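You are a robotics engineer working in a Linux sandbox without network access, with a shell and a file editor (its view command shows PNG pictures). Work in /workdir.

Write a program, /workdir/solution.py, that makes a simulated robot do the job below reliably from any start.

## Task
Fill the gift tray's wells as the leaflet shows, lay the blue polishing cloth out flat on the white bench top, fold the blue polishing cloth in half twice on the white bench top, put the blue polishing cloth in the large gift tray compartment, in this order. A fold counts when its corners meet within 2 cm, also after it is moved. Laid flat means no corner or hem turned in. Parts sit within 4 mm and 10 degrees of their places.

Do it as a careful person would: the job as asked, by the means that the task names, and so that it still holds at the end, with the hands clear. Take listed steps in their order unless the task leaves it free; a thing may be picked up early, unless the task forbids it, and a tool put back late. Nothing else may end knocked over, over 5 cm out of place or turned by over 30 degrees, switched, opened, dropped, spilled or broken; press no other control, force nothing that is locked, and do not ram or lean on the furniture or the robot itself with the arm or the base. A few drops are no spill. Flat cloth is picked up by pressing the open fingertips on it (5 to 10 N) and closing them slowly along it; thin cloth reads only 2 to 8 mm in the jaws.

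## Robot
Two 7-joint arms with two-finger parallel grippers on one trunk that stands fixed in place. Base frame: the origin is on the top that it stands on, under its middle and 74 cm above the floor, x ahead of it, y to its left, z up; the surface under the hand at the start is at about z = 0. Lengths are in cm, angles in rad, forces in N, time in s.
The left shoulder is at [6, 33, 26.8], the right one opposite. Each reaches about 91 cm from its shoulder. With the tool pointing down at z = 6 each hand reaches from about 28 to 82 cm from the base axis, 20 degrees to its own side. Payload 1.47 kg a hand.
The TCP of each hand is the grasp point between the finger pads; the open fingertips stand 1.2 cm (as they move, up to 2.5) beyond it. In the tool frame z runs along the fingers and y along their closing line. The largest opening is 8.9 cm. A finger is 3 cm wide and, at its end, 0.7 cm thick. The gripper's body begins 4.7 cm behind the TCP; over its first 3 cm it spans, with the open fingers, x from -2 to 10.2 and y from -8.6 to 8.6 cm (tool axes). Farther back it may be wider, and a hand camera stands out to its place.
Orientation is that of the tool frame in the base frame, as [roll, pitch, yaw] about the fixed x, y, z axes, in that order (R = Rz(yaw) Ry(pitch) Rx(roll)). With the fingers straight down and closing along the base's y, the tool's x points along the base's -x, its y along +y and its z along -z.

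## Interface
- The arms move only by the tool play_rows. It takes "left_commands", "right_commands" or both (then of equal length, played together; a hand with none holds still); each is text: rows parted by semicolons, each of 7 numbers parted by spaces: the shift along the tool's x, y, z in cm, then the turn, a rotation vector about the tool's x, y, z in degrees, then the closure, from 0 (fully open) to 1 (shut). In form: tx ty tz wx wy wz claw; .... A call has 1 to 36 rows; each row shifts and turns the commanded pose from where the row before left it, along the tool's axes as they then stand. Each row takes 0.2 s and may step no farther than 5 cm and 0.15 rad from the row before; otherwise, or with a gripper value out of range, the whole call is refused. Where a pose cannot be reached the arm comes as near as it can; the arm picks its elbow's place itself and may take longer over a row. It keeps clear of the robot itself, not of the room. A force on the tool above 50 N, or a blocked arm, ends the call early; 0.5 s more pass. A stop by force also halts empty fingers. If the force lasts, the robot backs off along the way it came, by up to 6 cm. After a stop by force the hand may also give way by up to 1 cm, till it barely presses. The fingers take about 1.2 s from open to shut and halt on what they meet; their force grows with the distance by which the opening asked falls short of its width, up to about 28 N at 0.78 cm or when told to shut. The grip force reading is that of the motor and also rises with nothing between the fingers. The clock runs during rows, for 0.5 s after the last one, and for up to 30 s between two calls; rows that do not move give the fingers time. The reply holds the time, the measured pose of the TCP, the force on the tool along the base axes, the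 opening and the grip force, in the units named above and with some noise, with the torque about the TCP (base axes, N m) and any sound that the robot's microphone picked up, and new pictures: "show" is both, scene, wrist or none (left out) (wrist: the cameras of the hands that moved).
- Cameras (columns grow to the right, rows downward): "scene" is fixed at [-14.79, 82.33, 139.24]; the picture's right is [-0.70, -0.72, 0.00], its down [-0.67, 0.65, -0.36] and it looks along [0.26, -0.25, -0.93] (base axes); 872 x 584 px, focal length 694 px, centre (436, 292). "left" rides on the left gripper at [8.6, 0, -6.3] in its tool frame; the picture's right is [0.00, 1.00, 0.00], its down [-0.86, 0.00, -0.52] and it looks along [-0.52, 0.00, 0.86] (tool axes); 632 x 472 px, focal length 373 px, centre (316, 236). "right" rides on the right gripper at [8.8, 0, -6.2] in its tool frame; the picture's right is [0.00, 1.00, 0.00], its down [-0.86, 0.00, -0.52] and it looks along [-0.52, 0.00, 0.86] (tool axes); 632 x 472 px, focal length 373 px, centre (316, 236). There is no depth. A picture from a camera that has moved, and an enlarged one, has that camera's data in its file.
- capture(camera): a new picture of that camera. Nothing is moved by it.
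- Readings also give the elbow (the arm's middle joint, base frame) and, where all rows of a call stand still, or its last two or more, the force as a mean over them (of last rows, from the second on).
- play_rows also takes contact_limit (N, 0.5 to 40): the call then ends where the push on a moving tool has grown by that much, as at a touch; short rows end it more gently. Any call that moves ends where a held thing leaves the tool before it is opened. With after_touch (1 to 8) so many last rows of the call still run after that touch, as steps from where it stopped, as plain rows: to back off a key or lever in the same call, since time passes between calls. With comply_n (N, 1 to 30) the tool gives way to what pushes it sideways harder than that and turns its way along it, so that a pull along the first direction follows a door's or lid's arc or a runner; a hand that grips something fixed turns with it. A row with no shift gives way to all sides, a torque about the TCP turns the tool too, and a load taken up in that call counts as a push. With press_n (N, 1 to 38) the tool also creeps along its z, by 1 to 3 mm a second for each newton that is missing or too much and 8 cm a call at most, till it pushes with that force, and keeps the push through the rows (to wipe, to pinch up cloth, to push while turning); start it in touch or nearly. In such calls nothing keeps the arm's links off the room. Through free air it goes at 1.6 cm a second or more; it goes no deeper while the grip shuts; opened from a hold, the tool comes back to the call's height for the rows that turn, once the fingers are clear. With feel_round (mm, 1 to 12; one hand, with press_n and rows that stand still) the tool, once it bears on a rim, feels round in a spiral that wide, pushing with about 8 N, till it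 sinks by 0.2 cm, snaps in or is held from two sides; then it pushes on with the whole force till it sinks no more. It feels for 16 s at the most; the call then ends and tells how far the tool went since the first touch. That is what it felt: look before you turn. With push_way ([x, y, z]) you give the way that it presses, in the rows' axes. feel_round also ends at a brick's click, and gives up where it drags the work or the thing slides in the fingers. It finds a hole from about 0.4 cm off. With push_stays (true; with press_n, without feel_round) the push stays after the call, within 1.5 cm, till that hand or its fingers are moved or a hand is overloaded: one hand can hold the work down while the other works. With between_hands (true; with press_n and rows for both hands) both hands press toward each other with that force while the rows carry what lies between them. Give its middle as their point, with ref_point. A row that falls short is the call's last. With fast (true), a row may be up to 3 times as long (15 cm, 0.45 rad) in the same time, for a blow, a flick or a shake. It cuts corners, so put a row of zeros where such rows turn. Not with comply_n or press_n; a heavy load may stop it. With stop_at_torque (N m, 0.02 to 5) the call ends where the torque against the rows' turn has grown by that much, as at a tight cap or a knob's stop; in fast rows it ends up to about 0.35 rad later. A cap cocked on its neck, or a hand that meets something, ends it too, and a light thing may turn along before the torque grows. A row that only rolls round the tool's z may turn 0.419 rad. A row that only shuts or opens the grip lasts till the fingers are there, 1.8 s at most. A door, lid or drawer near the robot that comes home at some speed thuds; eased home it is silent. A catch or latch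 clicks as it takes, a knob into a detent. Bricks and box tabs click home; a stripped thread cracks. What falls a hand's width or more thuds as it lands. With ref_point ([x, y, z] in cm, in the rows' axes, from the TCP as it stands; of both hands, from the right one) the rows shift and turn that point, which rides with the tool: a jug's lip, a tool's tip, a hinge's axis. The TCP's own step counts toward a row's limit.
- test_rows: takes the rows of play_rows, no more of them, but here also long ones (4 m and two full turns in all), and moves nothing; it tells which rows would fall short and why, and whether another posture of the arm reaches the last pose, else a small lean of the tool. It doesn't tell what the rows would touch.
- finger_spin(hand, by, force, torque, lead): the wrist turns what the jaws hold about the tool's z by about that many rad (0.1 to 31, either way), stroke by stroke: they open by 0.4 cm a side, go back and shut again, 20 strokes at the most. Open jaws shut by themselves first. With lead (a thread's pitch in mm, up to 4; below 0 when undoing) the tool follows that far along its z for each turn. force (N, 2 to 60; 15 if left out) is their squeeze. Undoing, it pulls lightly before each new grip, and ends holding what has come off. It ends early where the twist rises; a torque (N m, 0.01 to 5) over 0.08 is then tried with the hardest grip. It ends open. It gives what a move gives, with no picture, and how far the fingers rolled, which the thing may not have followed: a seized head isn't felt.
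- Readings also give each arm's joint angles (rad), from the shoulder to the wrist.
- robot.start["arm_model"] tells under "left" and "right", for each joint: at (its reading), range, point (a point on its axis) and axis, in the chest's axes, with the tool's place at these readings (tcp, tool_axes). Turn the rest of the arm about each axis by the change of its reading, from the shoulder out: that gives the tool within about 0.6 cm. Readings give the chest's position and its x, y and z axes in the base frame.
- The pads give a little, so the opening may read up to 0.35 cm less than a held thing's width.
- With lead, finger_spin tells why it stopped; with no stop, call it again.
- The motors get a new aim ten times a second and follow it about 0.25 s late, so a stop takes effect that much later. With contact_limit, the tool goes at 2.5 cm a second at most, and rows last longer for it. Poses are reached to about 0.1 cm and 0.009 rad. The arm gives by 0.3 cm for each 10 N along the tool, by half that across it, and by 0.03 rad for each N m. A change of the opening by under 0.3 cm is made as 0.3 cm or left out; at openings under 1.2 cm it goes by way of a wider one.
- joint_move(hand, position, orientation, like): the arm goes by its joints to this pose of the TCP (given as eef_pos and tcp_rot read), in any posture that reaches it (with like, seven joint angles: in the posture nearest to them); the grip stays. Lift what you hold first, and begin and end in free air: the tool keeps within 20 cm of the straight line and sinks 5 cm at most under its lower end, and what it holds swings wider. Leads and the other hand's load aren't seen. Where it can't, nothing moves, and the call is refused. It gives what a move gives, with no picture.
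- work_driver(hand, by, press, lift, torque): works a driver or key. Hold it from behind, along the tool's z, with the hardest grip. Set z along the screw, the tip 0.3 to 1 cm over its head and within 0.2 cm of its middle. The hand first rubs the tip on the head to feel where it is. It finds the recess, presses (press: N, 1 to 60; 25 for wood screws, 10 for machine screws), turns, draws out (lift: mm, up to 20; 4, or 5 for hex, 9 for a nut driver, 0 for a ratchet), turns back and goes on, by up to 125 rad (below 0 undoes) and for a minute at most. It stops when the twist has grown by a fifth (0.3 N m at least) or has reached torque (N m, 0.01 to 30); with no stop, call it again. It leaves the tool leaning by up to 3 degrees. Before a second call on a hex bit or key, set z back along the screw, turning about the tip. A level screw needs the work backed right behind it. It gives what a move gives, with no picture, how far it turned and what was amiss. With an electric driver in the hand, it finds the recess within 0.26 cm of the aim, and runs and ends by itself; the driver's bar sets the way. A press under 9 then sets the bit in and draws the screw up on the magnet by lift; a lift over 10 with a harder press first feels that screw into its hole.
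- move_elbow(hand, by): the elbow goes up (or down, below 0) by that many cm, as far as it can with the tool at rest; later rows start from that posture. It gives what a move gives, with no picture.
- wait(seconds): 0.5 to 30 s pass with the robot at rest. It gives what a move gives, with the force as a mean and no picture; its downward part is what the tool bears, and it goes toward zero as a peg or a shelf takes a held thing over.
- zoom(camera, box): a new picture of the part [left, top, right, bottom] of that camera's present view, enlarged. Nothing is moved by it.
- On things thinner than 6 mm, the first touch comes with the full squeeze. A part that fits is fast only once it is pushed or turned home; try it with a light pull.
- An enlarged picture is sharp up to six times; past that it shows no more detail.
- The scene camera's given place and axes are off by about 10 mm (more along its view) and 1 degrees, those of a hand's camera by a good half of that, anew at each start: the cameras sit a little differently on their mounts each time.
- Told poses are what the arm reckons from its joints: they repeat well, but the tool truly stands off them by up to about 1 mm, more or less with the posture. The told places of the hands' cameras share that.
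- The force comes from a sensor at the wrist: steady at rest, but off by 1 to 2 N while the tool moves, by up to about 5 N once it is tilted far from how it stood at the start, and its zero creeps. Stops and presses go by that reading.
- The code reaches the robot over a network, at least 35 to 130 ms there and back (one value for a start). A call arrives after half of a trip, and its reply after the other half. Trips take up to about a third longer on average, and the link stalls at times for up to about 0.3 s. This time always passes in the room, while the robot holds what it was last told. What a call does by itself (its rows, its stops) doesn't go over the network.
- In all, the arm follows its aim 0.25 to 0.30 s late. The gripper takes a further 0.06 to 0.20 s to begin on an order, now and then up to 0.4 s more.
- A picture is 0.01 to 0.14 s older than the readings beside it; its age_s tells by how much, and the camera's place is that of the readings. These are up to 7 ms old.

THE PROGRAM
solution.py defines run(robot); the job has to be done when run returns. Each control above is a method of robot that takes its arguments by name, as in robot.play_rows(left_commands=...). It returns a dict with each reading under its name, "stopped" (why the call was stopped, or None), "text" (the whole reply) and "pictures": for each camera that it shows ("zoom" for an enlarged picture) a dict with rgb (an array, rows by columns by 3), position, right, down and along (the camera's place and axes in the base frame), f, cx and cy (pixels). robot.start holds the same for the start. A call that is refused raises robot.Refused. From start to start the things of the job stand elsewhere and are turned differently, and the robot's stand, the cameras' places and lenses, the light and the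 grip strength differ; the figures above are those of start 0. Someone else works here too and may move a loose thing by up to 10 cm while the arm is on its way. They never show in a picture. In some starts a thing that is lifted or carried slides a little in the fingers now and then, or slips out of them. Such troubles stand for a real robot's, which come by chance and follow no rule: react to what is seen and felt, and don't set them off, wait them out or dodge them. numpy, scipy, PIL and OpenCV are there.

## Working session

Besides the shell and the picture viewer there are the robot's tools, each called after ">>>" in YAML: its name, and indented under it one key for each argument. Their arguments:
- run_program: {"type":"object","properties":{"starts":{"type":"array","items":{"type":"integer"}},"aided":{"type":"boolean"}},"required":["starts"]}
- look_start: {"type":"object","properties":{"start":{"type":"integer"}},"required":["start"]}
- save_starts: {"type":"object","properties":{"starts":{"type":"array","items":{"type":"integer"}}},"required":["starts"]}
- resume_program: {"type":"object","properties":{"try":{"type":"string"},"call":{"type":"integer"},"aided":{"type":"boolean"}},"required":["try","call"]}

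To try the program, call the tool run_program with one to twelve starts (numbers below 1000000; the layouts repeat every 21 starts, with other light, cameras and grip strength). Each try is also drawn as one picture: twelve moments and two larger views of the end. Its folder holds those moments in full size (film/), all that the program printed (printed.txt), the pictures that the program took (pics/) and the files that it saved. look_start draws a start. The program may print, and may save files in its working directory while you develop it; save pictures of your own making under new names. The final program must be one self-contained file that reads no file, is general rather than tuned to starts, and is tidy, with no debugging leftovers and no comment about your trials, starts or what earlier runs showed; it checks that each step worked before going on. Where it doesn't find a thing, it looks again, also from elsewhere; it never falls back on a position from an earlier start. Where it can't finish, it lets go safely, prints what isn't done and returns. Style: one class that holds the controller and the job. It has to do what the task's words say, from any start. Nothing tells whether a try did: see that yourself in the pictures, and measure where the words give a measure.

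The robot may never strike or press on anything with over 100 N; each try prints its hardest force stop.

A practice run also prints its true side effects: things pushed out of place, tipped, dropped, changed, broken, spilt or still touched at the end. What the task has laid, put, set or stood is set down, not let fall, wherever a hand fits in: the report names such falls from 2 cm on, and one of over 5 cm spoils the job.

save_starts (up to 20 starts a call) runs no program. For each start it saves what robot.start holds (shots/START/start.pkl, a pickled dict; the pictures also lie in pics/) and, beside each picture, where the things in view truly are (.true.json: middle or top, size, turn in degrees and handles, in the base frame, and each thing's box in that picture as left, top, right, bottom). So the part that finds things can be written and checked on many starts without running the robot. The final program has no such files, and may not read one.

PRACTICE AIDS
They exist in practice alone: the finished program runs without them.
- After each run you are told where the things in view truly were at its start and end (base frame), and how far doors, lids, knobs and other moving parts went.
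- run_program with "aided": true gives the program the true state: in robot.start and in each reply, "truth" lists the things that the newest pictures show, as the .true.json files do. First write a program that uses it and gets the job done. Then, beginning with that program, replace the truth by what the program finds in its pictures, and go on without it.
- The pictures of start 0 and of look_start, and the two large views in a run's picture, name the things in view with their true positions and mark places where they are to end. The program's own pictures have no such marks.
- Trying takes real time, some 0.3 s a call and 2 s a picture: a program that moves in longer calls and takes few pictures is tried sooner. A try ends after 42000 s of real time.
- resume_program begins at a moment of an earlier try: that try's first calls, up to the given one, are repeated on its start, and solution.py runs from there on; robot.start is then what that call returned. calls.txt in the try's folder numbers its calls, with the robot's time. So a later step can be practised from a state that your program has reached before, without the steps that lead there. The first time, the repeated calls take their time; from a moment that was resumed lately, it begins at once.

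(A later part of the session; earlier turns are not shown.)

View /workdir/tmp/a.png

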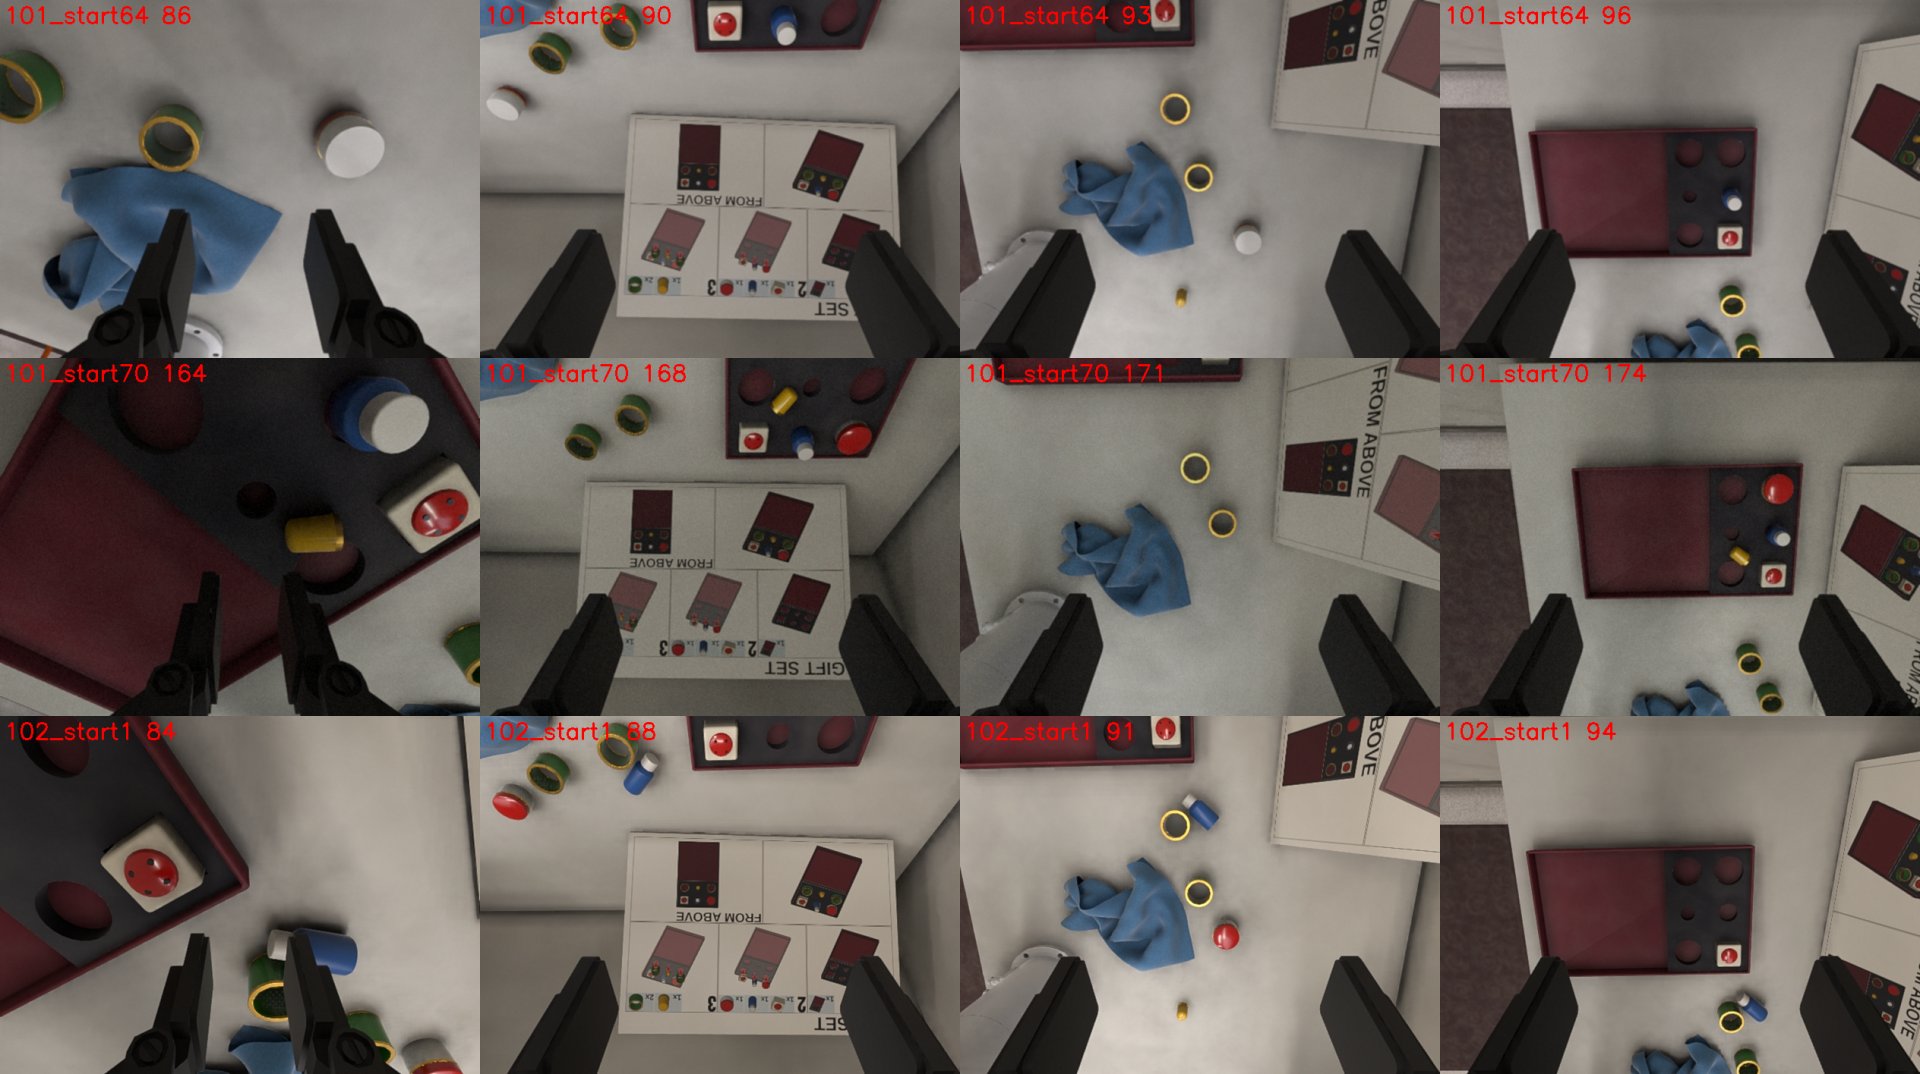

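```bash
cd /workdir && ls dev | tr '\n' ' '; for i in 24 26 28 30 32 34 36 38 40 41 44 45 46; do echo "--- e$i"; head -c 900 dev/e$i.py; done 2>/dev/null | cut -c1-200
```

```text
ba.py base.py bs.py bw.py cc.py cf.py chk.py ck.py cp.py cr.py crop.py cs.py cv.py cw.py cx.py dbg.py e1.py e10.py e11.py e12.py e13.py e14.py e15.py e16.py e17.py e18.py e19.py e2.py e20.py e21.py e22.py e23.py e24.py e25.py e26.py e27.py e28.py e29.py e3.py e30.py e31.py e32.py e33.py e34.py e35.py e36.py e37.py e38.py e39.py e4.py e40.py e41.py e42.py e43.py e44.py e45.py e46.py e47.py e5.py e6.py e7.py e8.py e9.py ed.py f1.py fake.py fg.py fp.py fs.py fv.py geo.py hz.py ir.py o.py off.py ps.py pv.py raw.py reg.py sh.py sk.py sl.py slips.py st.py state.py su.py tp.py uc.py --- e24
def run(robot):
    s, j = begin(robot); c, a, size = rect(s, LEFT, -20)
    tray = np.array([14.2, 76, 1.0]); j.leaflet = np.array([42.5, 76, -3])
    n = toward(a+90); e = c-size[1]/2*n
    scoop(j, {LEFT: (e, a+90, a-180, 5.0)}, 6.2, 0.2, 20); s.capture(camera=LEFT); s.cloth()
    A = j.pose(LEFT)
    j.move(LEFT, by_tip(A[:2]+2*n, 3, A[3], (-12, 0)), step=1.8); s.capture(camera=LEFT); C = s.cloth()
    if C[1, 2] < 0.3 and length(C[1]-C[2]) > 3: return
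    W = [A, by_tip(A[:2]+5*n-[2, 0], 10, A[3], (-18, 0)), by_tip(A[:2]+8*n-[8, 0], 14, A[3], (0, 0))]
    j.move(LEFT, *W[1:], step=2.5); s.capture(camera=LEFT); s.cloth()
    c = j.pose(LEFT)[:2]-7.5*n; o = -n; yaw = A[3]
    j.move(LEFT, by_tip(c-7.5*o, 10, yaw), by_tip(c-3*o, 7.5, yaw), by_tip(c+1*o, 4, yaw), by_tip(c+2.5*o, 0.7, yaw), step=1.5); s.capture(camera=LEFT); s.cloth()
    k = np.linspace(0, 1, 7)
    j.play({LEFT: j.pose--- e26
def run(robot):
    s, j = begin(robot); j.leaflet = np.array([41.5, 68, 0]); seen = {}
    def cap():
        j.rest(0.5); s.capture(camera=LEFT)
    j.travel(RIGHT, P(27, -4, 24, -120))
    T = []
    for p in (P(22, 70, 32, 0, -22, 0), P(20, 83, 34, -90, 0, -18), P(32, 52, 34, -90, 0, -18)):
        j.travel(LEFT, p); cap(); T += [t for t in s.truth if 'centre' in t and not any(t['name'] == u['name'] and length(np.array(t['centre'])-u['centre']) < 2 for u in T)]
    t = [t for t in T if t['name'] == 'gift tray'][0]; w = np.array(t['centre'][:2])+9.6*toward(t['yaw']+90)
    for yaw, z in ((0, 10), (-90, 13), (-180, 10), (-250, 13)):
        j.travel(LEFT, P(*(w+1.5*toward(yaw)), z, yaw)); cap()
    for name in ('brooch', 'phial', 'pot', 'thimble', 'ring'):
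        for t in T:
            if name in t['name']:
                c = np.array(t['centre'][:2]); opts = [j.unwound(LEFT, P(*c, --- e28
def shot(s, j): j.rest(1.0); s.capture(camera=RIGHT); s.cloth()
@guarded
def run(robot):
    s, j = resume(robot); trace('pinch'); j.go_home(LEFT)
    cloth = j.see_cloth()
    tips = [tip_of(cloth, cloth.outline @ toward(angle)) for angle in range(0, 360, 30)]
    LOG([(t.xy, round(t.angle)) for t in tips])
    tip = max(tips, key=lambda tip: length(tip.xy - cloth.middle) - 3 * max(0, abs(length(tip.xy - SHOULDER[LEFT][:2]) - 33) - 7))
    j.touch_down({LEFT: tip}, {LEFT: -150}, 3.3, 4.6, 7.5); j.pinch({LEFT: tip.inward}, 0.1)
    j.steer([LEFT], [[raised(j.tips(LEFT), 9)], [pose_at((31, 33), 43, -180)]], 3.5)
    j.travel(RIGHT, pose_at((31, -5), 28, -270, (0, -45))); shot(s, j)
    p = j.pose(LEFT)
    for pat in ([(0, 6, 0), (0, 0, 0), (0, -6, 0), (0, 0, 0)]*3, [(0, 6, 0), (0, -6, 0)]*5, [(0, 0, 12), (0, 0, 12), (0, 0, -2), (0, 0, -2)]*3):
        j.play({LEFT: [shifted(p, d[:2], d[2--- e30
def relay(j, cloth):
    left, right = corners_of(cloth)[:1:-1]
    if j.bite({LEFT: left, RIGHT: right}, {LEFT: LANE[2]-135, RIGHT: LANE[2]-45}): j.lay_by_hem()
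@guarded
def run(robot):
    global LANDING
    s, j = begin(robot); j.clutter = {}
    trace('hang', 'bite')
    j.find_bearings(); j.fill_wells(); j.go_home(LEFT); j.clutter.pop('cloth')
    high = j.tray[0] < 20
    LANDING = [(7, 6, 0.7, 18), (11, 2.5, 1, 15)] if high else [(8, 4, 0.7, 12), (12, 0.5, 1, 0)]
    LOG('FILLED', j.filled); LOG('!! high', high)
    for k in range(5):
        j.stand_back(); cloth = j.see_cloth(); frame_of(cloth); c = corners_of(cloth); left, right = c[:1:-1]
        if k == 4: break
        with suppress(RuntimeError):
            if cloth.area > 0.5*CLOTH_SIDE**2 and length(left.xy-right.xy) > 18: relay(j, cloth)
            else: j.open_out(cloth)
--- e32
@guarded
def run(robot):
    s, j = resume(robot); trace('hang', 'bite'); LOG('FILLED'); watch('fold', 'take_by_back', 'lay_in_tray')
    j.fold_away(j.spread_cloth()); j.fold_across(); j.take_by_back(j.slide_to_edge()); j.lay_in_tray()
    j.see_pack(j.on_tray(COMPARTMENT), j.tray[2])
--- e34
def cap(j, tag):
    j.robot.capture(camera=LEFT); C = j.robot.cloth(); LOG('TIP', j.robot.n, tag, 'sides', length(C[:,:2]-np.roll(C[:,:2],-1,0)).round(1), C[:,2])
def pinch(j, xy, yaw, opening):
    j.travel(LEFT, tip_pose(xy, 3, yaw), opening); j.lower(LEFT, 1.0, 3, 0.25)
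    o = np.r_[[opening]*3, np.arange(opening, 1.1, -0.4), 0, 0, 0]
    j.play({LEFT: [j.pose(LEFT)]*len(o)}, o, press_n=7)
def lift_drop(j, tag, z=6):
    cap(j, tag); p = j.pose(LEFT); j.move(LEFT, shifted(p, z=z), step=1); j.rest(3); cap(j, tag+' up'); j.move(LEFT, shifted(p, z=2.5), step=1); j.grip(LEFT, OPEN); j.rest(3); cap(j, tag+' down')
@guarded
def run(robot):
    s, j = resume(robot); trace('bite'); j.stand_back(); cloth = j.see_cloth(); f = frame_of(cloth); c = f.corners[3]; h = f.heading
    pinch(j, c+6*toward(h-45), h-45, 4); lift_drop(j, 'bisector')
    j.bite({LEFT: SimpleNamespace(xy=(f.corners[0]+c)/--- e36
def cap(j, tag, hands=SIDE):
    for h in hands: j.robot.capture(camera=h)
    C = j.robot.cloth(); L = turned(C[:,:2]-LANE[:2], -LANE[2]); LOG('TIP', j.robot.n, tag, np.c_[L, C[:,2]].round(1).tolist(), [j.width(h) for h in hands])
@guarded
def run(robot):
    s, j = resume(robot); trace('bite'); j.stand_back(); cloth = j.see_cloth(); f = frame_of(cloth); h = f.heading; u = toward(h)
    lean = {k: SIDE[k]*7*toward(h+90) for k in SIDE}
    near = {LEFT: f.corners[3] + 4.0*unit(f.corners[2]-f.corners[3]), RIGHT: f.corners[2] + 4.0*unit(f.corners[3]-f.corners[2])}
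    j.bite({k: SimpleNamespace(xy=xy, inward=h, lean=lean[k]) for k, xy in near.items()}, {k: h-90 for k in SIDE}, 3.0); cap(j, 'bite')
    def at(d, z): return [pose_at(xy + d*u, z, h-90, lean[k]) for k, xy in near.items()]
    j.steer(SIDE, [at(4, 2.2), at(9, 7), at(14, 9), at(21, 7), at(25.5, 3)], 1.8); cap(j, 'land')
    j.pl--- e38
SAG=0.4; SAG2=0.3
@guarded
def run(robot):
    s, j = resume(robot); trace('hang', 'bite'); LOG('FILLED'); watch('fold_away>steer', 'fold_across', 'lay_in_tray')
    j.stand_back(); j.fold_away(frame_of(j.see_cloth())); j.stand_back()
    near, far = j.slide_to_edge(frame_of(j.see_cloth(), LANE[2]-90)); j.fold_across(near, far)
    j.lay_in_tray(j.slide_to_edge(j.see_pack(far+[-7,3], 0))[0])
    j.see_pack(j.on_tray(COMPARTMENT), j.tray[2])
--- e40
def centre_fold(j, frame, opening=4.0, across=11.5):
    way = frame.heading
    def at(along, z, apart, splay=0.0, back=0.0):
        return [pose_at(frame.middle + turned([along, side * apart], way), z, way - 90, turned([-back, side * splay], way)) for side in SIDE.values()]
    tips = {hand: SimpleNamespace(xy=p[:2], inward=way) for hand, p in zip(SIDE, at(0, 0, across))}
    j.touch_down(tips, dict.fromkeys(SIDE, way - 90), opening / 2, opening, 0)
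    openings = np.r_[[opening] * 3, np.arange(opening, 1.1, -0.4), 0, 0, 0]
    j.play({hand: [j.pose(hand)] * len(openings) for hand in SIDE}, openings, press_n=8)
    def pic():
        j.robot.capture(camera='left'); j.robot.zoom(camera='scene', box=[380,100,620,260]); j.robot.cloth()
    pic()
    j.steer(SIDE, [at(0, 3, across), at(4, 10, across, 5), at(7, 14.5, across, 8, 5)], 1.8); pic()
    j.steer(SIDE, [at(6, 13, across, 8, 5), a--- e41
@guarded
def run(robot):
    s, j = resume(robot)
    j.stand_back(); c = j.see_cloth(); f = frame_of(c)
    for flaw in sorted(flaws_of(c, 0), key=lambda f: f.xy[1]): j.smooth(flaw)
    f = frame_of(j.see_cloth())
    def corner(i):
        C = s.cloth(); return C[length(C[:, :2]-f.corners[i]).argmin()]
    for i, inside, secs in [(0, 1.2, 1), (0, 1.2, 30), (1, 1.2, 1), (1, 2.5, 30)]:
        way = f.heading + (45, -45)[i]; xy = corner(i)[:2] - inside*toward(way); yaw = way - 90
        hub = in_lane(-1.5); j.travel(LEFT, tip_pose(hub, 4, yaw), 1.3)
        W = [[pose_at(hub, 2.4, yaw)], [pose_at(xy-4*toward(way), 1.2, yaw)], [pose_at(xy, 0.8, yaw)]]
        j.steer([LEFT], W, 1.0)
        j.play({LEFT: [j.pose(LEFT)]*10}, press_n=9); j.rest(secs); s.capture(camera='left'); s.cloth()
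        j.play({LEFT: [raised(j.pose(LEFT), 4.1)]*3}); j.steer([LEFT], W[1::-1]); j.lift_off([LEFT])
   --- e44
def uncurl(j, hand, P, inward, hinge=1.8, d=9):
    s = j.robot; u = toward(inward); hub = in_lane(-1.5); H = P + hinge*u
    yaw = j.unwound(hand, pose_at(P, 0, inward+90))[3]
    j.travel(hand, tip_pose(hub, 4, yaw), 3.4)
    j.steer([hand], [[pose_at(hub, 2.4, yaw)], [pose_at(H-1.7*u, 2.3, yaw)], [pose_at(H-1.7*u, 0.4, yaw)]], 1.5)
    s.capture(camera=hand); s.cloth()
    ops = np.r_[np.arange(3.4, 1.1, -0.4), 0, 0, 0]
    j.play({hand: [tip_pose(H-o/2*u, 0.4, yaw, width=max(o, 0.2)) for o in np.r_[3.4, ops[:-1]]]}, ops)
    s.capture(camera=hand); s.cloth()
    j.steer([hand], [[pose_at(H+a*u, z, yaw)] for a, z in [(1, 2), (d-1, 2.4), (d, 0.5)]], 1.2)
    s.capture(camera=hand); s.cloth()
    j.steer([hand], [[pose_at(H+a*u, z, yaw)] for a, z in [(d-1, 2.4), (1, 2), (0, 1.2)]], 1.2)
    s.capture(camera=hand); s.cloth()
    j.grip(hand, 3.4)
    j.steer([hand], [[pose_at(H, 2.3, yaw--- e45
def tipinfo(j, tag, spots):
    C = np.array(j.robot.things('polishing cloth')[0]['own_corners']) if j.robot.things('polishing cloth') else None
    if C is None: return
    for h, sp in spots.items():
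        t = j.tips(h); i = length(C[:,:2]-t[:2]).argmin(); d = turned(C[i,:2]-t[:2], -sp.inward)
        LOG('TIP', tag, h[0], f'c{i}', 'w %.2f' % j.width(h), 'in %.1f lat %.1f z %.1f' % (*d, C[i,2]))
_p = GiftPacker.pinch
def pinch(j, spots, opening, sweep):
    tipinfo(j, 'pre', spots); r = _p(j, spots, opening, sweep); tipinfo(j, 'nocap', spots)
    for h in spots: j.robot.capture(camera=h)
    tipinfo(j, 'post', spots); return r
GiftPacker.pinch = pinch
def relay(j, cloth, D):
    corners = {}
    for hand, tip in zip(SIDE, corners_of(cloth)[:1:-1]):
        f = corner_flaw(cloth, tip.inward+180); f.xy = f.xy + (f.lack - np.clip(f.lack, 0, 1.5))*toward(f.inward); corners[hand] = f
    --- e46
exec_ = None
def truth(j):
    j.robot.capture(camera=LEFT); t = j.robot.things('polishing cloth'); return np.array(t[0]['own_corners']) if t else None
def tipinfo(j, tag, spots):
    t = j.robot.things('polishing cloth')
    if not t: return
    C = np.array(t[0]['own_corners'])
    for h, sp in spots.items():
        t = j.tips(h); i = length(C[:,:2]-t[:2]).argmin(); d = turned(C[i,:2]-t[:2], -sp.inward)
        LOG('TIP', tag, h[0], f'c{i}', 'w %.2f' % j.width(h), 'in %.1f lat %.1f z %.1f' % (*d, C[i,2]))
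_p = GiftPacker.pinch
def pinch(j, spots, opening, sweep):
    tipinfo(j, 'pre', spots); r = _p(j, spots, opening, sweep)
    j.robot.capture(camera=list(spots)[0])
    tipinfo(j, 'post', spots); return r
GiftPacker.pinch = pinch
def relay(j, cloth):
    corners = {}
    for hand, tip in zip(SIDE, corners_of(cloth)[:1:-1]):
        f = corner_flaw(cloth, tip.inward+180); f.xy = f.xy 
```

```bash
cd /workdir && python3 dev/pv.py '100_*' | cut -c1-220; for d in runs/100_start*; do echo -n "$d lays: "; grep -c '= hang' $d/log.txt; done
```

```text
100_63 n 3 hshs  0.2/0.1  0.5/0.8 -0.5/1.5  0.2/0.1 u -0.5 -0.9  1.3  0.2 v  0.5  0.5 -0.4 -0.6 z 1.1 1.0 0.6 1.4 G 1.8 2.4
100_64 n 4 shsh  0.7/1.1  0.4/0.5  0.5/0.1  0.2/0.4 u -0.6 -0.3  0.8  0.1 v  0.1  0.2 -0.3 -0.1 z 0.6 0.6 1.7 1.8 G 1.6 1.8
100_65 n21 shsh  0.5/0.1  0.3/0.2  0.3/1.2  0.2/0.6 u -1.4  0.5  1.0 -0.0 v -1.0  0.3  0.6  0.1 z 0.6 0.6 0.7 1.4 G 2.9 2.9
100_66 n 7 hshs  0.5/0.8  0.7/0.1  0.2/0.7 -0.1/0.6 u -0.3 -0.0  0.7 -0.3 v  0.5  0.4 -0.2 -0.6 z 0.6 0.6 0.8 1.8 G 1.9 1.6
100_67 n 4 shsh  0.4/0.1  0.6/1.4  0.1/0.5  0.2/0.1 u -2.5  0.5 -0.3  2.3 v -0.3  0.6  1.0 -1.3 z 0.6 0.6 0.6 0.6 G 5.0 4.9
100_68 n 4 shsh -0.1/0.9  0.1/0.8  0.8/2.3  0.4/0.1 u  0.2  0.3  0.1 -0.7 v -0.9  0.2  0.6  0.1 z 0.6 0.8 0.8 1.2 G 1.6 1.5
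100_69 n 3 hshs -0.5/0.8  0.5/1.0  0.5/0.9  0.5/0.1 u -0.1 -0.5  0.9 -0.2 v -0.1  0.4 -0.2 -0.1 z 0.6 0.6 0.6 0.8 G 1.7 1.4
100_70 n11 hshs  0.5/0.9  0.8/0.7  0.2/0.1  0.3/0.6 u -0.3 -0.4  0.4  0.2 v  0.6  0.5 -0.2 -0.9 z 0.6 1.4 1.7 1.8 G 1.5 1.9
100_71 n 4 shsh  0.3/0.1  0.6/0.7  0.6/0.8  0.4/0.7 u -0.8  0.9 -0.3  0.2 v  0.1 -0.3  0.5 -0.3 z 0.6 0.6 1.2 2.0 G 1.3 1.8
100_72 n22 hshs  0.7/1.3  1.7/1.8  0.2/0.1  0.2/0.1 u -1.5 -1.5  2.1  1.0 v  0.7 -1.1  0.4 -0.0 z 0.6 1.2 0.8 0.9 G 6.1 3.9
100_73 n16 shsh  1.0/1.1  0.2/0.1  0.5/0.9  0.3/0.1 u -1.2  0.4  0.8  0.1 v -0.8  0.5  0.0  0.2 z 0.6 0.6 1.1 1.0 G 2.0 2.2
100_74 n 5 hshs -0.1/0.5  0.3/0.3  0.4/0.3  0.2/0.5 u -0.7  0.2  0.3  0.2 v  0.4 -0.2  0.2 -0.3 z 0.6 0.8 0.9 1.6 G 0.9 1.5
runs/100_start63 lays: 3
runs/100_start64 lays: 4
runs/100_start65 lays: 21
runs/100_start66 lays: 7
runs/100_start67 lays: 4
runs/100_start68 lays: 4
runs/100_start69 lays: 3
runs/100_start70 lays: 11
runs/100_start71 lays: 4
runs/100_start72 lays: 22
runs/100_start73 lays: 16
runs/100_start74 lays: 5
```

```bash
cd /workdir && cat dev/pv.py; cat dev/fv.py; python3 dev/fv.py '100_*' | cut -c1-200 | head -70
```

```text
import glob,re,sys,json,numpy as np,pickle
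# pre-fold state of each corner (layer order bottom..top) and where it ends in the tray
for pat in sys.argv[1:]:
  for f in sorted(glob.glob(f'/workdir/runs/{pat}/log.txt')):
    L=open(f).read().split('\n'); who=''; rec={}; order=None; seen={}; lays=0; prev=''
    for l in L:
        if l.startswith('#'):
            who=l
        if '= hang' in l: lays+=1
        if l.startswith('CORNER'):
            w=l.split()
            if len(w)>6: seen[int(w[6][1])]=(float(w[3]),float(w[5]),float(w[8]),float(w[12]))
        if l.startswith('SHORT'): order=[int(x) for x in re.findall(r'c(\d)',l)]; order=[order[i] for i in (2,1,0,3)]; rec={}; stow=False; S=dict(seen); n=lays
        if l.startswith('CLOTH') and order:
            C=np.array(json.loads(l[6:].split(' open')[0]))[order]
            if 'lay_in_tray' in who: stow=True
            if 'see_folded' in who: rec['tray' if stow else 'bench']=C
    if 'tray' not in rec: continue
    tr=pickle.load(open(max(glob.glob(f[:-7]+'c*.pkl'),key=lambda p:int(p.split('/c')[-1][:-4])),'rb'))['job']['tray']
    C=rec['tray']; a=np.radians(tr[2]); d=(C[:,:2]-C[:,:2].mean(0))@np.array([[np.cos(a),-np.sin(a)],[np.sin(a),np.cos(a)]])
    g=lambda C:np.linalg.norm(C[:,None]-C,axis=2).max()
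    print(f.split('/')[-2].replace('start',''),'n%2d'%n,''.join('hs'[i%2] for i in order),' '.join('%4.1f/%3.1f'%S.get(i,(9,9,9,9))[2:] for i in order),'u',' '.join('%4.1f'%x for x in d[:,0]),'v',' '.join('%4.1f'%x for x in d[:,1]),'z',' '.join('%.1f'%x for x in C[:,2]),'G %.1f %.1f'%(g(rec['bench']),g(C)))
import glob,re,sys,json,numpy as np,pickle
# corner positions (layer order bottom..top) relative to their mean, in packet axes: u = away from the back, v = left of it
for f in sorted(glob.glob(f'/workdir/runs/{sys.argv[1]}/log.txt')):
    L=open(f).read().split('\n'); who=''; rec={}; order=None
    for l in L:
        if l.startswith('#'): who=l
        if l.startswith('SHORT'): order=[int(x) for x in re.findall(r'c(\d)',l)]; order=[order[i] for i in (2,1,0,3)]; rec={}; stow=False
        if l.startswith('CLOTH') and order:
            C=np.array(json.loads(l[6:].split(' open')[0]))[order]
            if 'lay_in_tray' in who: stow=True
            if 'see_folded' in who: rec['tray' if stow else 'bench']=C
    if not rec: continue
    tr=pickle.load(open(sorted(glob.glob(f[:-7]+'c*.pkl'))[-1],'rb'))['job']['tray']
    out=[]
    for k,C in rec.items():
        a=np.radians(tr[2]) if k=='tray' else 0; d=(C[:,:2]-C[:,:2].mean(0))@np.array([[np.cos(a),-np.sin(a)],[np.sin(a),np.cos(a)]])
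        out.append(k+' u '+' '.join('%4.1f'%x for x in d[:,0])+' v '+' '.join('%4.1f'%x for x in d[:,1])+' z '+' '.join('%.1f'%x for x in C[:,2]))
    print(f.split('start')[-1][:-8],''.join('hs'[i%2] for i in order),' | '.join(out))
63 hshs bench u  0.7 -0.4  0.6 -0.9 v -0.5  0.1  0.2  0.2 z 0.6 0.1 0.7 0.9 | tray u -0.5 -0.9  1.3  0.2 v  0.5  0.5 -0.4 -0.6 z 1.1 1.0 0.6 1.4
64 shsh bench u -0.4 -0.6  0.7  0.5 v -0.1  0.2 -0.1  0.1 z 0.1 0.1 1.0 1.2 | tray u -0.6 -0.3  0.8  0.1 v  0.1  0.2 -0.3 -0.1 z 0.6 0.6 1.7 1.8
65 shsh bench u -1.2  0.2  0.8  0.2 v -1.2  0.1  0.9  0.1 z 0.2 0.1 0.1 1.1 | tray u -1.4  0.5  1.0 -0.0 v -1.0  0.3  0.6  0.1 z 0.6 0.6 0.7 1.4
66 hshs bench u  0.5  0.0  0.5 -1.0 v -0.2  0.3  0.0 -0.2 z 0.1 0.1 0.3 1.4 | tray u -0.3 -0.0  0.7 -0.3 v  0.5  0.4 -0.2 -0.6 z 0.6 0.6 0.8 1.8
67 shsh bench u -1.8  0.5 -0.8  2.0 v  0.9  0.5  1.0 -2.3 z 0.1 0.1 0.1 0.1 | tray u -2.5  0.5 -0.3  2.3 v -0.3  0.6  1.0 -1.3 z 0.6 0.6 0.6 0.6
68 shsh bench u -0.0  0.2  0.1 -0.3 v -0.7 -0.0  0.8 -0.0 z 0.1 0.4 0.6 0.6 | tray u  0.2  0.3  0.1 -0.7 v -0.9  0.2  0.6  0.1 z 0.6 0.8 0.8 1.2
69 hshs bench u  0.4 -0.2  0.7 -0.9 v -0.6  0.2 -0.2  0.4 z 0.1 0.1 0.1 0.1 | tray u -0.1 -0.5  0.9 -0.2 v -0.1  0.4 -0.2 -0.1 z 0.6 0.6 0.6 0.8
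70 hshs bench u  0.6 -0.2  0.1 -0.4 v -0.2  0.5  0.0 -0.4 z 0.1 0.6 1.1 1.2 | tray u -0.3 -0.4  0.4  0.2 v  0.6  0.5 -0.2 -0.9 z 0.6 1.4 1.7 1.8
71 shsh bench u -0.0  0.2 -0.3  0.2 v  0.1 -0.4  0.5 -0.3 z 0.4 0.3 0.8 1.6 | tray u -0.8  0.9 -0.3  0.2 v  0.1 -0.3  0.5 -0.3 z 0.6 0.6 1.2 2.0
72 hshs bench u  1.4 -3.9  2.0  0.4 v  0.5 -0.9  0.0  0.2 z 0.1 1.4 0.4 0.4 | tray u -1.5 -1.5  2.1  1.0 v  0.7 -1.1  0.4 -0.0 z 0.6 1.2 0.8 0.9
73 shsh bench u -0.9  0.4  0.2  0.3 v -0.9  0.1  0.5  0.5 z 0.1 0.4 0.7 0.8 | tray u -1.2  0.4  0.8  0.1 v -0.8  0.5  0.0  0.2 z 0.6 0.6 1.1 1.0
74 hshs bench u -0.2 -0.2  0.4  0.1 v -0.3 -0.2  0.3  0.0 z 0.1 0.2 0.1 0.9 | tray u -0.7  0.2  0.3  0.2 v  0.4 -0.2  0.2 -0.3 z 0.6 0.8 0.9 1.6
```

```bash
cd /workdir && for d in runs/103_start*; do s=${d##*start}; echo -n "$s v$((s%3)): "; grep -E '= hang|RAISE|SHORT' $d/log.txt | cut -c1-90 | tr '\n' ' '; echo; done; sed -n '/FILLED/,$p' runs/103_start14/log.txt | grep -v '^CLOTH' | cut -c1-190 | tail -60
```

```text
0 v0:    = hang 28.83     = hang 23.51  SHORT c3 3.9 z0.7 | c0 -0.2 z3.8 | c1 2.0 z0.2 | c2 0.9 z0.1 
1 v1:    = hang 28.68     = hang 21.82  SHORT c3 0.4 z0.8 | c0 -1.8 z0.9 | c1 0.8 z0.4 | c2 0.8 z0.3 
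10 v1:    = hang 28.65     = hang 19.63  SHORT c1 2.9 z0.1 | c0 -0.8 z0.1 | c3 -0.4 z0.3 | c2 1.5 z0.1 
11 v2:    = hang 28.73     = hang 21.82  SHORT c1 2.7 z0.1 | c0 -0.0 z0.3 | c3 0.6 z0.1 | c2 2.6 z1.4 
12 v0:    = hang 28.74     = hang 21.23  SHORT c3 1.0 z0.1 | c0 -3.3 z0.8 | c1 0.2 z1.0 | c2 1.6 z0.1 
14 v2:    = hang 28.60     = hang 22.81  SHORT c3 0.8 z0.3 | c0 -0.7 z0.1 | c1 -0.2 z0.1 | c2 0.2 z0.4 
16 v1:    = hang 28.71     = hang 21.97  SHORT c3 0.8 z0.2 | c0 -3.2 z0.7 | c1 -0.0 z0.1 | c2 0.9 z0.2 
17 v2:    = hang 28.69     = hang 23.00  SHORT c3 1.6 z0.1 | c0 3.5 z0.5 | c1 0.0 z0.3 | c2 0.1 z0.7 
3 v0:    = hang 25.73     = hang 22.85  SHORT c0 0.2 z0.1 | c1 3.9 z0.7 | c2 0.8 z0.1 | c3 2.2 z1.6 
4 v1:     !! RAISE stopped in row 19 (right hand): the held thing left the tool; the commanded p     !! RAISE no room for the left hand draw_out>bite>touch_down>best_way     !! RAISE no room for the left hand draw_out>bite>touch_down>best_way    = hang 28.67     = hang 25.42  SHORT c1 1.2 z1.9 | c2 0.5 z1.3 | c3 1.3 z1.6 | c0 0.6 z0.1 
5 v2:    = hang 28.67     = hang 25.82  SHORT c3 0.5 z0.2 | c0 2.6 z0.1 | c1 1.7 z1.0 | c2 0.7 z0.6 
6 v0:    = hang 28.76     = hang 25.51  SHORT c3 0.6 z0.3 | c0 0.4 z1.8 | c1 -0.0 z0.4 | c2 0.6 z0.1 
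#184 [256s t=270] open_out>draw_out>travel>move r [  30.05  -29.9    24.07 -149.92    0.18    0.14] z=24.07 F=[-0.2  0.3  0.6] M=[-7. -3.  1.] w=8.87,g=0.1 q3,7=-0.3,-0.1
#185 [258s t=272] bite>touch_down>travel>move l [  29.44   37.36    9.82 -130.27   -0.25   -0.16] z=9.82 F=[-0.5  0.2  0.4] M=[-3. -6.  0.] w=4.56,g=0.2 q3,7=0.4,0.4
#186 [262s t=275] open_out>draw_out>bite>touch_down l [  29.52   37.34    3.27 -130.9     0.18    0.07] z=3.27 F=[ 0.1 -0.4  0. ] M=[6. 1. 0.] w=4.56,g=0.1 q3,7=0.5,0.4
#187 [266s t=277] open_out>draw_out>bite>touch_down l [  29.59   37.35    2.54 -130.44    0.19   -0.09] z=2.54 F=[-0.3 -0.3  1.8] M=[ 7. -1. -1.] w=4.56,g=0.2 q3,7=0.5,0.4
#188 [280s t=281] open_out>draw_out>bite>pinch l [  27.99   38.89    2.67 -130.33   -0.6     0.06] z=2.67 F=[ 0.9 -1.7  7.2] M=[ 5. -2.  0.] w=0.24,g=6.5 q3,7=0.4,0.4
   = bite True 
#189 [297s t=287] open_out>draw_out>steer l [ 30.14   6.11  44.19 -93.83   0.5    0.08] z=44.19 F=[ 0.1 -0.1  0.3] M=[ 3.  1. -1.] w=0.24,g=5.8 q3,7=0.8,1.6
#190 [314s t=292] open_out>draw_out>steer l [ 32.53  48.08   3.58 -94.4    0.1    0.05] z=3.58 F=[ 0.2 -0.1  0.3] M=[ 1.  3. -1.] w=0.24,g=6.6 q3,7=1.1,0.7
#191 [322s t=295] see_cloth>go_home>travel>move r [  27.01   -4.11   25.98 -120.24    0.28   -0.16] z=25.98 F=[0.1 0.5 0.1] M=[-9.  2.  1.] w=8.87,g=0.1 q3,7=0.1,-0.1
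#192 [330s t=297] see_cloth>look_from>travel>move r [ 28.85  23.02  27.89 -89.73  -0.27  -9.91] z=27.89 F=[ 0.2  0.4 -0.1] M=[-8.  3.  1.] w=8.87,g=0.0 q3,7=0.1,-0.4
#194 cap right open_out>take_trailing_corner>see_cloth>look_from>look
#195 [343s t=301] see_cloth>go_home>travel>move r [  27.     -3.85   26.05 -119.67   -0.08    0.05] z=26.05 F=[0.  0.3 0.5] M=[-6.  1.  1.] w=8.87,g=0.1 q3,7=0.1,-0.1
#196 [358s t=305] bite>touch_down>travel>move r [34.67 12.9   8.3   7.02  0.41 -0.04] z=8.3 F=[-0.1  0.1  0.2] M=[-4. -2.  0.] w=4.73,g=0.0 q3,7=0.1,-2.2
#197 [367s t=308] open_out>take_trailing_corner>bite>touch_down r [34.51 13.03  3.25  7.42 -0.2   0.24] z=3.25 F=[0.1 0.3 0.5] M=[-7.  2.  0.] w=4.73,g=0.1 q3,7=0.1,-2.2
#198 [373s t=310] open_out>take_trailing_corner>bite>touch_down r [34.57 12.99  2.46  7.43 -0.08 -0.28] z=2.46 F=[-0.2  0.3  1.1] M=[-6. -2.  0.] w=4.76,g=0.3 q3,7=0.1,-2.2
#199 [387s t=314] open_out>take_trailing_corner>bite>pinch r [34.43 15.37  2.58  7.31 -0.21 -0.64] z=2.58 F=[ 0.  -1.8  8.4] M=[-8.  3.  2.] w=0.2,g=4.9 q3,7=0.1,-2.2
   = bite True 
#200 [415s t=321] open_out>hang>steer l [ 24.65  41.84  31.2  -94.08  12.17  27.39] z=31.2 F=[-0.6 -0.2  0.2] M=[ 2. -7.  7.] w=0.24,g=6.2 q3,7=-0.4,1.0
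#200 [415s t=321] open_out>hang>steer r [  15.3    21.39   30.73 -113.9   -12.08  -27.05] z=30.73 F=[0.  0.5 0.2] M=[-10.   2.   0.] w=0.15,g=4.5 q3,7=-0.0,0.4
#201 [435s t=326] open_out>hang l [ 26.48  45.74  31.19 -94.01  12.24  27.57] z=31.19 F=[-0.3 -0.5 -0.1] M=[ 5. -2.  4.] w=0.24,g=6.0 q3,7=-0.4,0.9
#201 [435s t=326] open_out>hang r [  13.58   17.44   30.82 -113.9   -12.08  -27.05] z=30.82 F=[0.  0.5 0.1] M=[-9.  1.  0.] w=0.15,g=5.0 q3,7=-0.1,0.5
   = hang 28.60 
#202 [458s t=331] open_out>steer l [ 51.01  29.91   3.03 -86.48 -32.27 -10.12] z=3.03 F=[-0.1 -0.2  0.5] M=[6. 3. 0.] w=0.24,g=6.1 q3,7=-0.4,1.4
#202 [458s t=331] open_out>steer r [  39.94    4.39    3.35 -114.03  -18.42    8.02] z=3.35 F=[0.  0.3 0.7] M=[-5.  5.  0.] w=0.15,g=5.0 q3,7=-0.4,0.1
#203 [464s t=333] open_out>release l [ 51.02  29.96   3.1  -86.44 -32.22 -10.01] z=3.1 F=[ 0.3 -0.7  2.4] M=[2. 3. 0.] w=4.56,g=0.0 q3,7=-0.4,1.4
#204 [471s t=335] open_out>release>lift_off>steer l [ 50.98  30.21   6.92 -84.07 -35.07  -3.21] z=6.92 F=[ 0.  -0.6  0. ] M=[9. 1. 3.] w=4.49,g=0.0 q3,7=-0.3,1.6
#205 [486s t=339] see_cloth>go_home>travel>move l [  32.18   57.98   24.09 -135.08    0.27   -0.02] z=24.09 F=[-0.2  0.   0.5] M=[ 1. -3.  1.] w=4.49,g=0.1 q3,7=0.0,0.0
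#206 [495s t=342] see_cloth>look_from>travel>move l [  31.96   22.     43.95 -113.82   -9.    -18.95] z=43.95 F=[-0.1 -0.1  0. ] M=[ 2. -3. -3.] w=8.84,g=0.1 q3,7=0.7,1.0
#208 cap left open_out>take_trailing_corner>see_cloth>look_from>look
#209 [509s t=346] see_cloth>go_home>travel>move l [  32.04   58.11   24.03 -135.02   -0.06    0.23] z=24.03 F=[-0.1  0.1  0.4] M=[ 1. -2.  1.] w=8.84,g=0.0 q3,7=0.0,0.0
#210 [519s t=349] bite>touch_down>travel>move l [  31.65   24.      8.23 -113.88    0.14   -0.19] z=8.23 F=[0.2 0.  0.2] M=[0. 3. 1.] w=4.61,g=0.1 q3,7=0.8,1.1
#211 [530s t=352] open_out>take_trailing_corner>bite>touch_down l [  31.58   23.8     3.27 -113.88    0.25   -0.23] z=3.27 F=[0.  0.  0.4] M=[1. 0. 1.] w=4.61,g=0.1 q3,7=1.0,1.1
#212 [536s t=353] open_out>take_trailing_corner>bite>touch_down l [  31.69   23.84    2.44 -113.48   -0.56    0.24] z=2.44 F=[-0.3 -0.6  2.5] M=[ 1. -8. -1.] w=4.61,g=0.2 q3,7=1.0,1.1
#213 [550s t=357] open_out>take_trailing_corner>bite>pinch l [  33.82   22.95    2.59 -113.48   -0.41   -0.01] z=2.59 F=[-1.1  1.7  7.6] M=[ 1. -8.  1.] w=0.24,g=9.3 q3,7=1.1,1.2
   = bite True 
#214 [576s t=363] lay_by_hem>hang>steer l [  23.99   40.52   30.97 -113.91   12.26   27.47] z=30.97 F=[ 0.4 -0.1  0. ] M=[1. 9. 0.] w=0.24,g=9.7 q3,7=-0.1,0.5
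#214 [576s t=363] lay_by_hem>hang>steer r [ 16.08  22.53  31.15 155.79 -12.19 -27.41] z=31.15 F=[0.4 0.5 0.3] M=[-12.  -1.  -3.] w=0.15,g=4.6 q3,7=-0.2,2.0
#215 [593s t=367] open_out>lay_by_hem>hang l [  25.37   43.59   30.93 -113.91   12.31   27.57] z=30.93 F=[-0.7 -1.1  0. ] M=[-4.  5.  3.] w=0.24,g=8.7 q3,7=-0.2,0.5
#215 [593s t=367] open_out>lay_by_hem>hang r [ 14.72  19.51  31.21 155.79 -12.19 -27.41] z=31.21 F=[0.5 1.7 0.1] M=[-9. -2. -5.] w=0.15,g=4.7 q3,7=-0.3,2.1
   = hang 22.81 
#216 [614s t=373] open_out>lay_by_hem>steer l [ 48.7   30.79   4.56 -63.38  -4.95   3.68] z=4.56 F=[ 0.  -0.6  0.2] M=[10.  3.  0.] w=0.24,g=8.6 q3,7=0.2,2.0
#216 [614s t=373] open_out>lay_by_hem>steer r [ 40.19  10.67   4.49 155.99  -0.35  -0.07] z=4.49 F=[-0.1  0.4  0.3] M=[-8.  0.  1.] w=0.15,g=4.3 q3,7=-0.5,1.1
#217 [617s t=375] open_out>lay_by_hem>lay_edge l [ 48.7   30.79   4.56 -63.39  -4.9    3.57] z=4.56 F=[ 0.1 -0.5  0.2] M=[9. 3. 1.] w=3.93,g=0.1 q3,7=0.2,2.0
#217 [617s t=375] open_out>lay_by_hem>lay_edge r [ 40.19  10.67   4.49 155.99  -0.35  -0.07] z=4.49 F=[-0.1  0.5  0.2] M=[-9.  0.  0.] w=3.96,g=0.0 q3,7=-0.5,1.1
#218 [621s t=378] open_out>lay_by_hem>lay_edge>steer l [ 47.38  30.13   4.38 -62.2   -5.     1.19] z=4.38 F=[-0.1 -0.2  0.3] M=[4. 0. 0.] w=3.93,g=0.0 q3,7=0.1,2.1
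#218 [621s t=378] open_out>lay_by_hem>lay_edge>steer r [ 40.81  12.07   4.43 156.51   0.14   0.04] z=4.43 F=[-0.3  0.4  0.4] M=[-9. -3.  0.] w=3.96,g=0.1 q3,7=-0.5,1.1
#219 [626s t=381] open_out>lay_by_hem>lay_edge>stroke l [ 47.29  29.7    3.28 -68.89  -4.62  -8.25] z=3.28 F=[-0.1 -0.1  0.1] M=[ 3. -2. -1.] w=1.33,g=0.1 q3,7=0.1,2.4
#219 [626s t=381] open_out>lay_by_hem>lay_edge>stroke r [ 41.    12.4    3.36 156.28   2.89   6.59] z=3.36 F=[-0.3  0.1  0.4] M=[-4. -4.  1.] w=1.28,g=0.1 q3,7=-0.5,1.1
#220 [638s t=386] open_out>lay_by_hem>lay_edge>stroke l [ 49.84  30.84   2.37 -69.11   0.32  -5.89] z=2.37 F=[-0.7 -0.6  3.2] M=[-7.  7. -1.] w=6.53,g=1.1 q3,7=0.1,2.2
#220 [638s t=386] open_out>lay_by_hem>lay_edge>stroke r [ 39.78   9.79   2.24 155.88   0.54   1.62] z=2.24 F=[-0.2  0.9  4.1] M=[  0. -11.  -1.] w=6.56,g=1.0 q3,7=-0.5,1.1
#221 [640s t=388] lay_by_hem>lay_edge>lift_off>steer l [ 49.32  31.38   6.72 -60.68 -15.68   9.02] z=6.72 F=[-0.4 -0.3  0.3] M=[ 7. -1.  3.] w=6.48,g=0.1 q3,7=0.6,1.7
#221 [640s t=388] lay_by_hem>lay_edge>lift_off>steer r [ 39.35   9.21   6.71 155.82 -11.72 -11.23] z=6.71 F=[-0.2  0.4  0.4] M=[-10.  -1.  -1.] w=6.53,g=0.0 q3,7=-0.5,1.1
#222 [643s t=392] stand_back>go_home>travel>move r [  27.09   -4.08   26.01 -119.72    0.13   -0.07] z=26.01 F=[-0.4  0.3 -0.1] M=[-8. -3.  0.] w=6.53,g=0.1 q3,7=-0.5,0.1
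#223 [644s t=393] stand_back>go_home r [  27.06   -3.94   25.99 -120.07   -0.08    0.05] z=25.99 F=[-0.5  0.4  0.4] M=[-8. -6.  1.] w=6.53,g=0.2 q3,7=0.0,-0.1
#224 [646s t=397] stand_back>go_home>travel>move l [  31.98   57.89   24.   -134.91   -0.14   -0.19] z=24.0 F=[-0.2 -0.3  0.2] M=[ 6. -2.  1.] w=6.48,g=0.0 q3,7=0.0,0.0
#225 [649s t=400] see_cloth>look_from>travel>move l [  31.94   22.12   44.06 -113.71   -9.01  -19.07] z=44.06 F=[ 0.1 -0.3  0.5] M=[ 3.  1. -1.] w=8.87,g=0.0 q3,7=0.7,1.0
#227 cap left see_cloth>look_from>look
#228 [652s t=404] see_cloth>go_home>travel>move l [  32.06   57.98   23.79 -135.14    0.14    0.1 ] z=23.79 F=[ 0.  -0.6 -0.1] M=[ 9. -1.  0.] w=8.87,g=0.1 q3,7=0.0,0.0
FRAME area 0.98 mid [33.85 26.55] h -29 sides [27.62 27.62 29.21 29.4 ] skew 0.6 stray 1.2 blunt [0.84 0.16 0.24 0.58]
SHORT c3 0.8 z0.3 | c0 -0.7 z0.1 | c1 -0.2 z0.1 | c2 0.2 z0.4
```

```bash
cd /workdir && cat src/20_vis.py | sed -n '/def cloth_cells/,$p'; cat dev/e46.py | tail -25; cat dev/ed.py
```

```text
def cloth_cells(view):
    """Cell by cell of the bench: 1 where the view shows blue, -1 where it shows none, else 0."""
    return top_view(view, np.sign(view.blue - 0.15) * view.clear, [30.0, 42.0], 54, 0.3, 0.12)


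def shape_of(mask, places):
    """A patch of cloth as it lies: its outline, its area and points all over it."""
    contour = max(cv2.findContours(mask, cv2.RETR_EXTERNAL, cv2.CHAIN_APPROX_NONE)[0], key=len)
    outline, points = under(places, contour[:, 0]), places[mask > 0]
    return SimpleNamespace(outline=outline, points=points, middle=points.mean(0), area=area(outline))


def tip_of(cloth, reach):
    """The outline's point of greatest reach, and the heading from there into the cloth."""
    xy = cloth.outline[reach.argmax()]
    return SimpleNamespace(xy=xy, inward=heading(cloth.points[length(cloth.points - xy) < 5.0].mean(0) - xy))


def corners_of(cloth, about=LANE[2]):
    """The cloth's four outermost tips: far left, far right, near right, near left."""
    turn = about + wrap(cv2.minAreaRect(np.float32(cloth.outline))[2] - about, 90)
    return [tip_of(cloth, cloth.outline @ toward(turn + angle)) for angle in (45, -45, -135, 135)]


def frame_of(cloth, about=LANE[2]):
    """The quadrilateral along the cloth's four sides, and how far the outline strays from it."""
    tips, lines = np.array([tip.xy for tip in corners_of(cloth, about)]), []
    for a, b in zip(tips, np.roll(tips, -1, 0)):
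        side = cloth.outline[length(cloth.outline - np.linspace(a, b, 25)[3:-3, None]).argmin(1)]
        dx, dy, x, y = cv2.fitLine(np.float32(side), cv2.DIST_L1, 0, 0.01, 0.01).ravel()
        lines.append([dy, -dx, dx * y - dy * x])
    meetings = np.cross(lines, np.roll(lines, 1, 0))
    corners = meetings[:, :2] / (meetings[:, 2:] + 1e-9)
    gaps = length(cloth.outline - np.vstack([corners, resampled(corners, 200)])[:, None])
    return SimpleNamespace(corners=corners, middle=corners.mean(0), sides=length(corners - np.roll(corners, -1, 0)),
                           heading=heading([1, 1, -1, -1] @ corners), skew=np.ptp(length(corners[:2] - corners[2:])),
                           stray=max(gaps.min(0).max(), gaps.min(1).max()))


def hem_flaws(cloth, turn):
    """Where the hem that lies this way is turned in, from its narrow end on: the places to reach, and what it lacks."""
    frame = frame_of(cloth)
    way = frame.heading + turn
    along, across = turned(cloth.outline, -way).T
    _, low, high, _ = np.sort(frame.corners @ toward(way + 90))
    stations = np.linspace(low + 2.2, high - 2.2, 5)
    ends = along[np.argsort(abs(across - stations[:, None]))[:, :16]]
    lacks, edges = CLOTH_SIDE - np.ptp(ends, axis=1), turned(np.c_[ends.max(1), stations], way)
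    lacks *= lacks.min() + ends.max() - ends.max(1) > lacks / 2
    flaws = [SimpleNamespace(xy=edge + lack * toward(way), inward=way + 180, lack=lack) for lack, edge in zip(lacks, edges) if lack > 1.0]
    return flaws[::1 if lacks[0] < lacks[-1] else -1]


def corner_flaw(cloth, way):
    """The place that the corner pointing this way should reach, and what it lacks: the blunter it is, the wider its end."""
    along, across = turned(cloth.points, -way).T
    end = along > along.max() - 2.0
    lack = end.mean() * cloth.area / 4 - 1
    return SimpleNamespace(xy=turned([along.max() + lack, across[end].mean()], way), inward=way + 180, lack=lack)
@guarded
def run(robot):
    global BITE
    import os; print(os.getcwd())
    s, j = begin(robot); j.clutter = {}; trace('hang', 'bite')
    try: k = int(os.getcwd().split('start')[-1])
    except ValueError: k = int(robot.start['pictures']['scene']['rgb'].sum())
    BITE = [4.3, 5.1, 6.0][k % 3]; print('D', BITE)
    j.find_bearings()
    with suppress(RuntimeError): j.fill_wells()
    j.go_home(LEFT); del j.clutter['cloth']; LOG('FILLED'); n = 0
    for k in range(8):
        j.stand_back(); cloth = j.see_cloth(); c = corners_of(cloth); f = frame_of(cloth)
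        if cloth.area > 0.85*CLOTH_SIDE**2: short(j, f)
        if n == 5 or k == 7: break
        with suppress(RuntimeError):
            if cloth.area > 0.49 * CLOTH_SIDE ** 2 and length(c[2].xy - c[3].xy) > 18: n += 1; relay(j, cloth)
            else: j.open_out(cloth)
    if cloth.area > 0.85*CLOTH_SIDE**2:
        C = s.cloth()
        for turn in (-45, -135, 45, 135):
            corner = corner_flaw(cloth, heading(c[0].xy - c[1].xy) + turn)
            if length(C[:,:2]-corner.xy).argmin() % 2: iron(j, corner)
        j.stand_back()
    j.robot.capture(camera=RIGHT)
def ed(p, *pairs):
    p='/workdir/src/'+p+'.py'; s=open(p).read()
    for a,b in zip(pairs[::2],pairs[1::2]):
        assert s.count(a)==1, (p,a,s.count(a))
        s=s.replace(a,b)
    open(p,'w').write(s)
```

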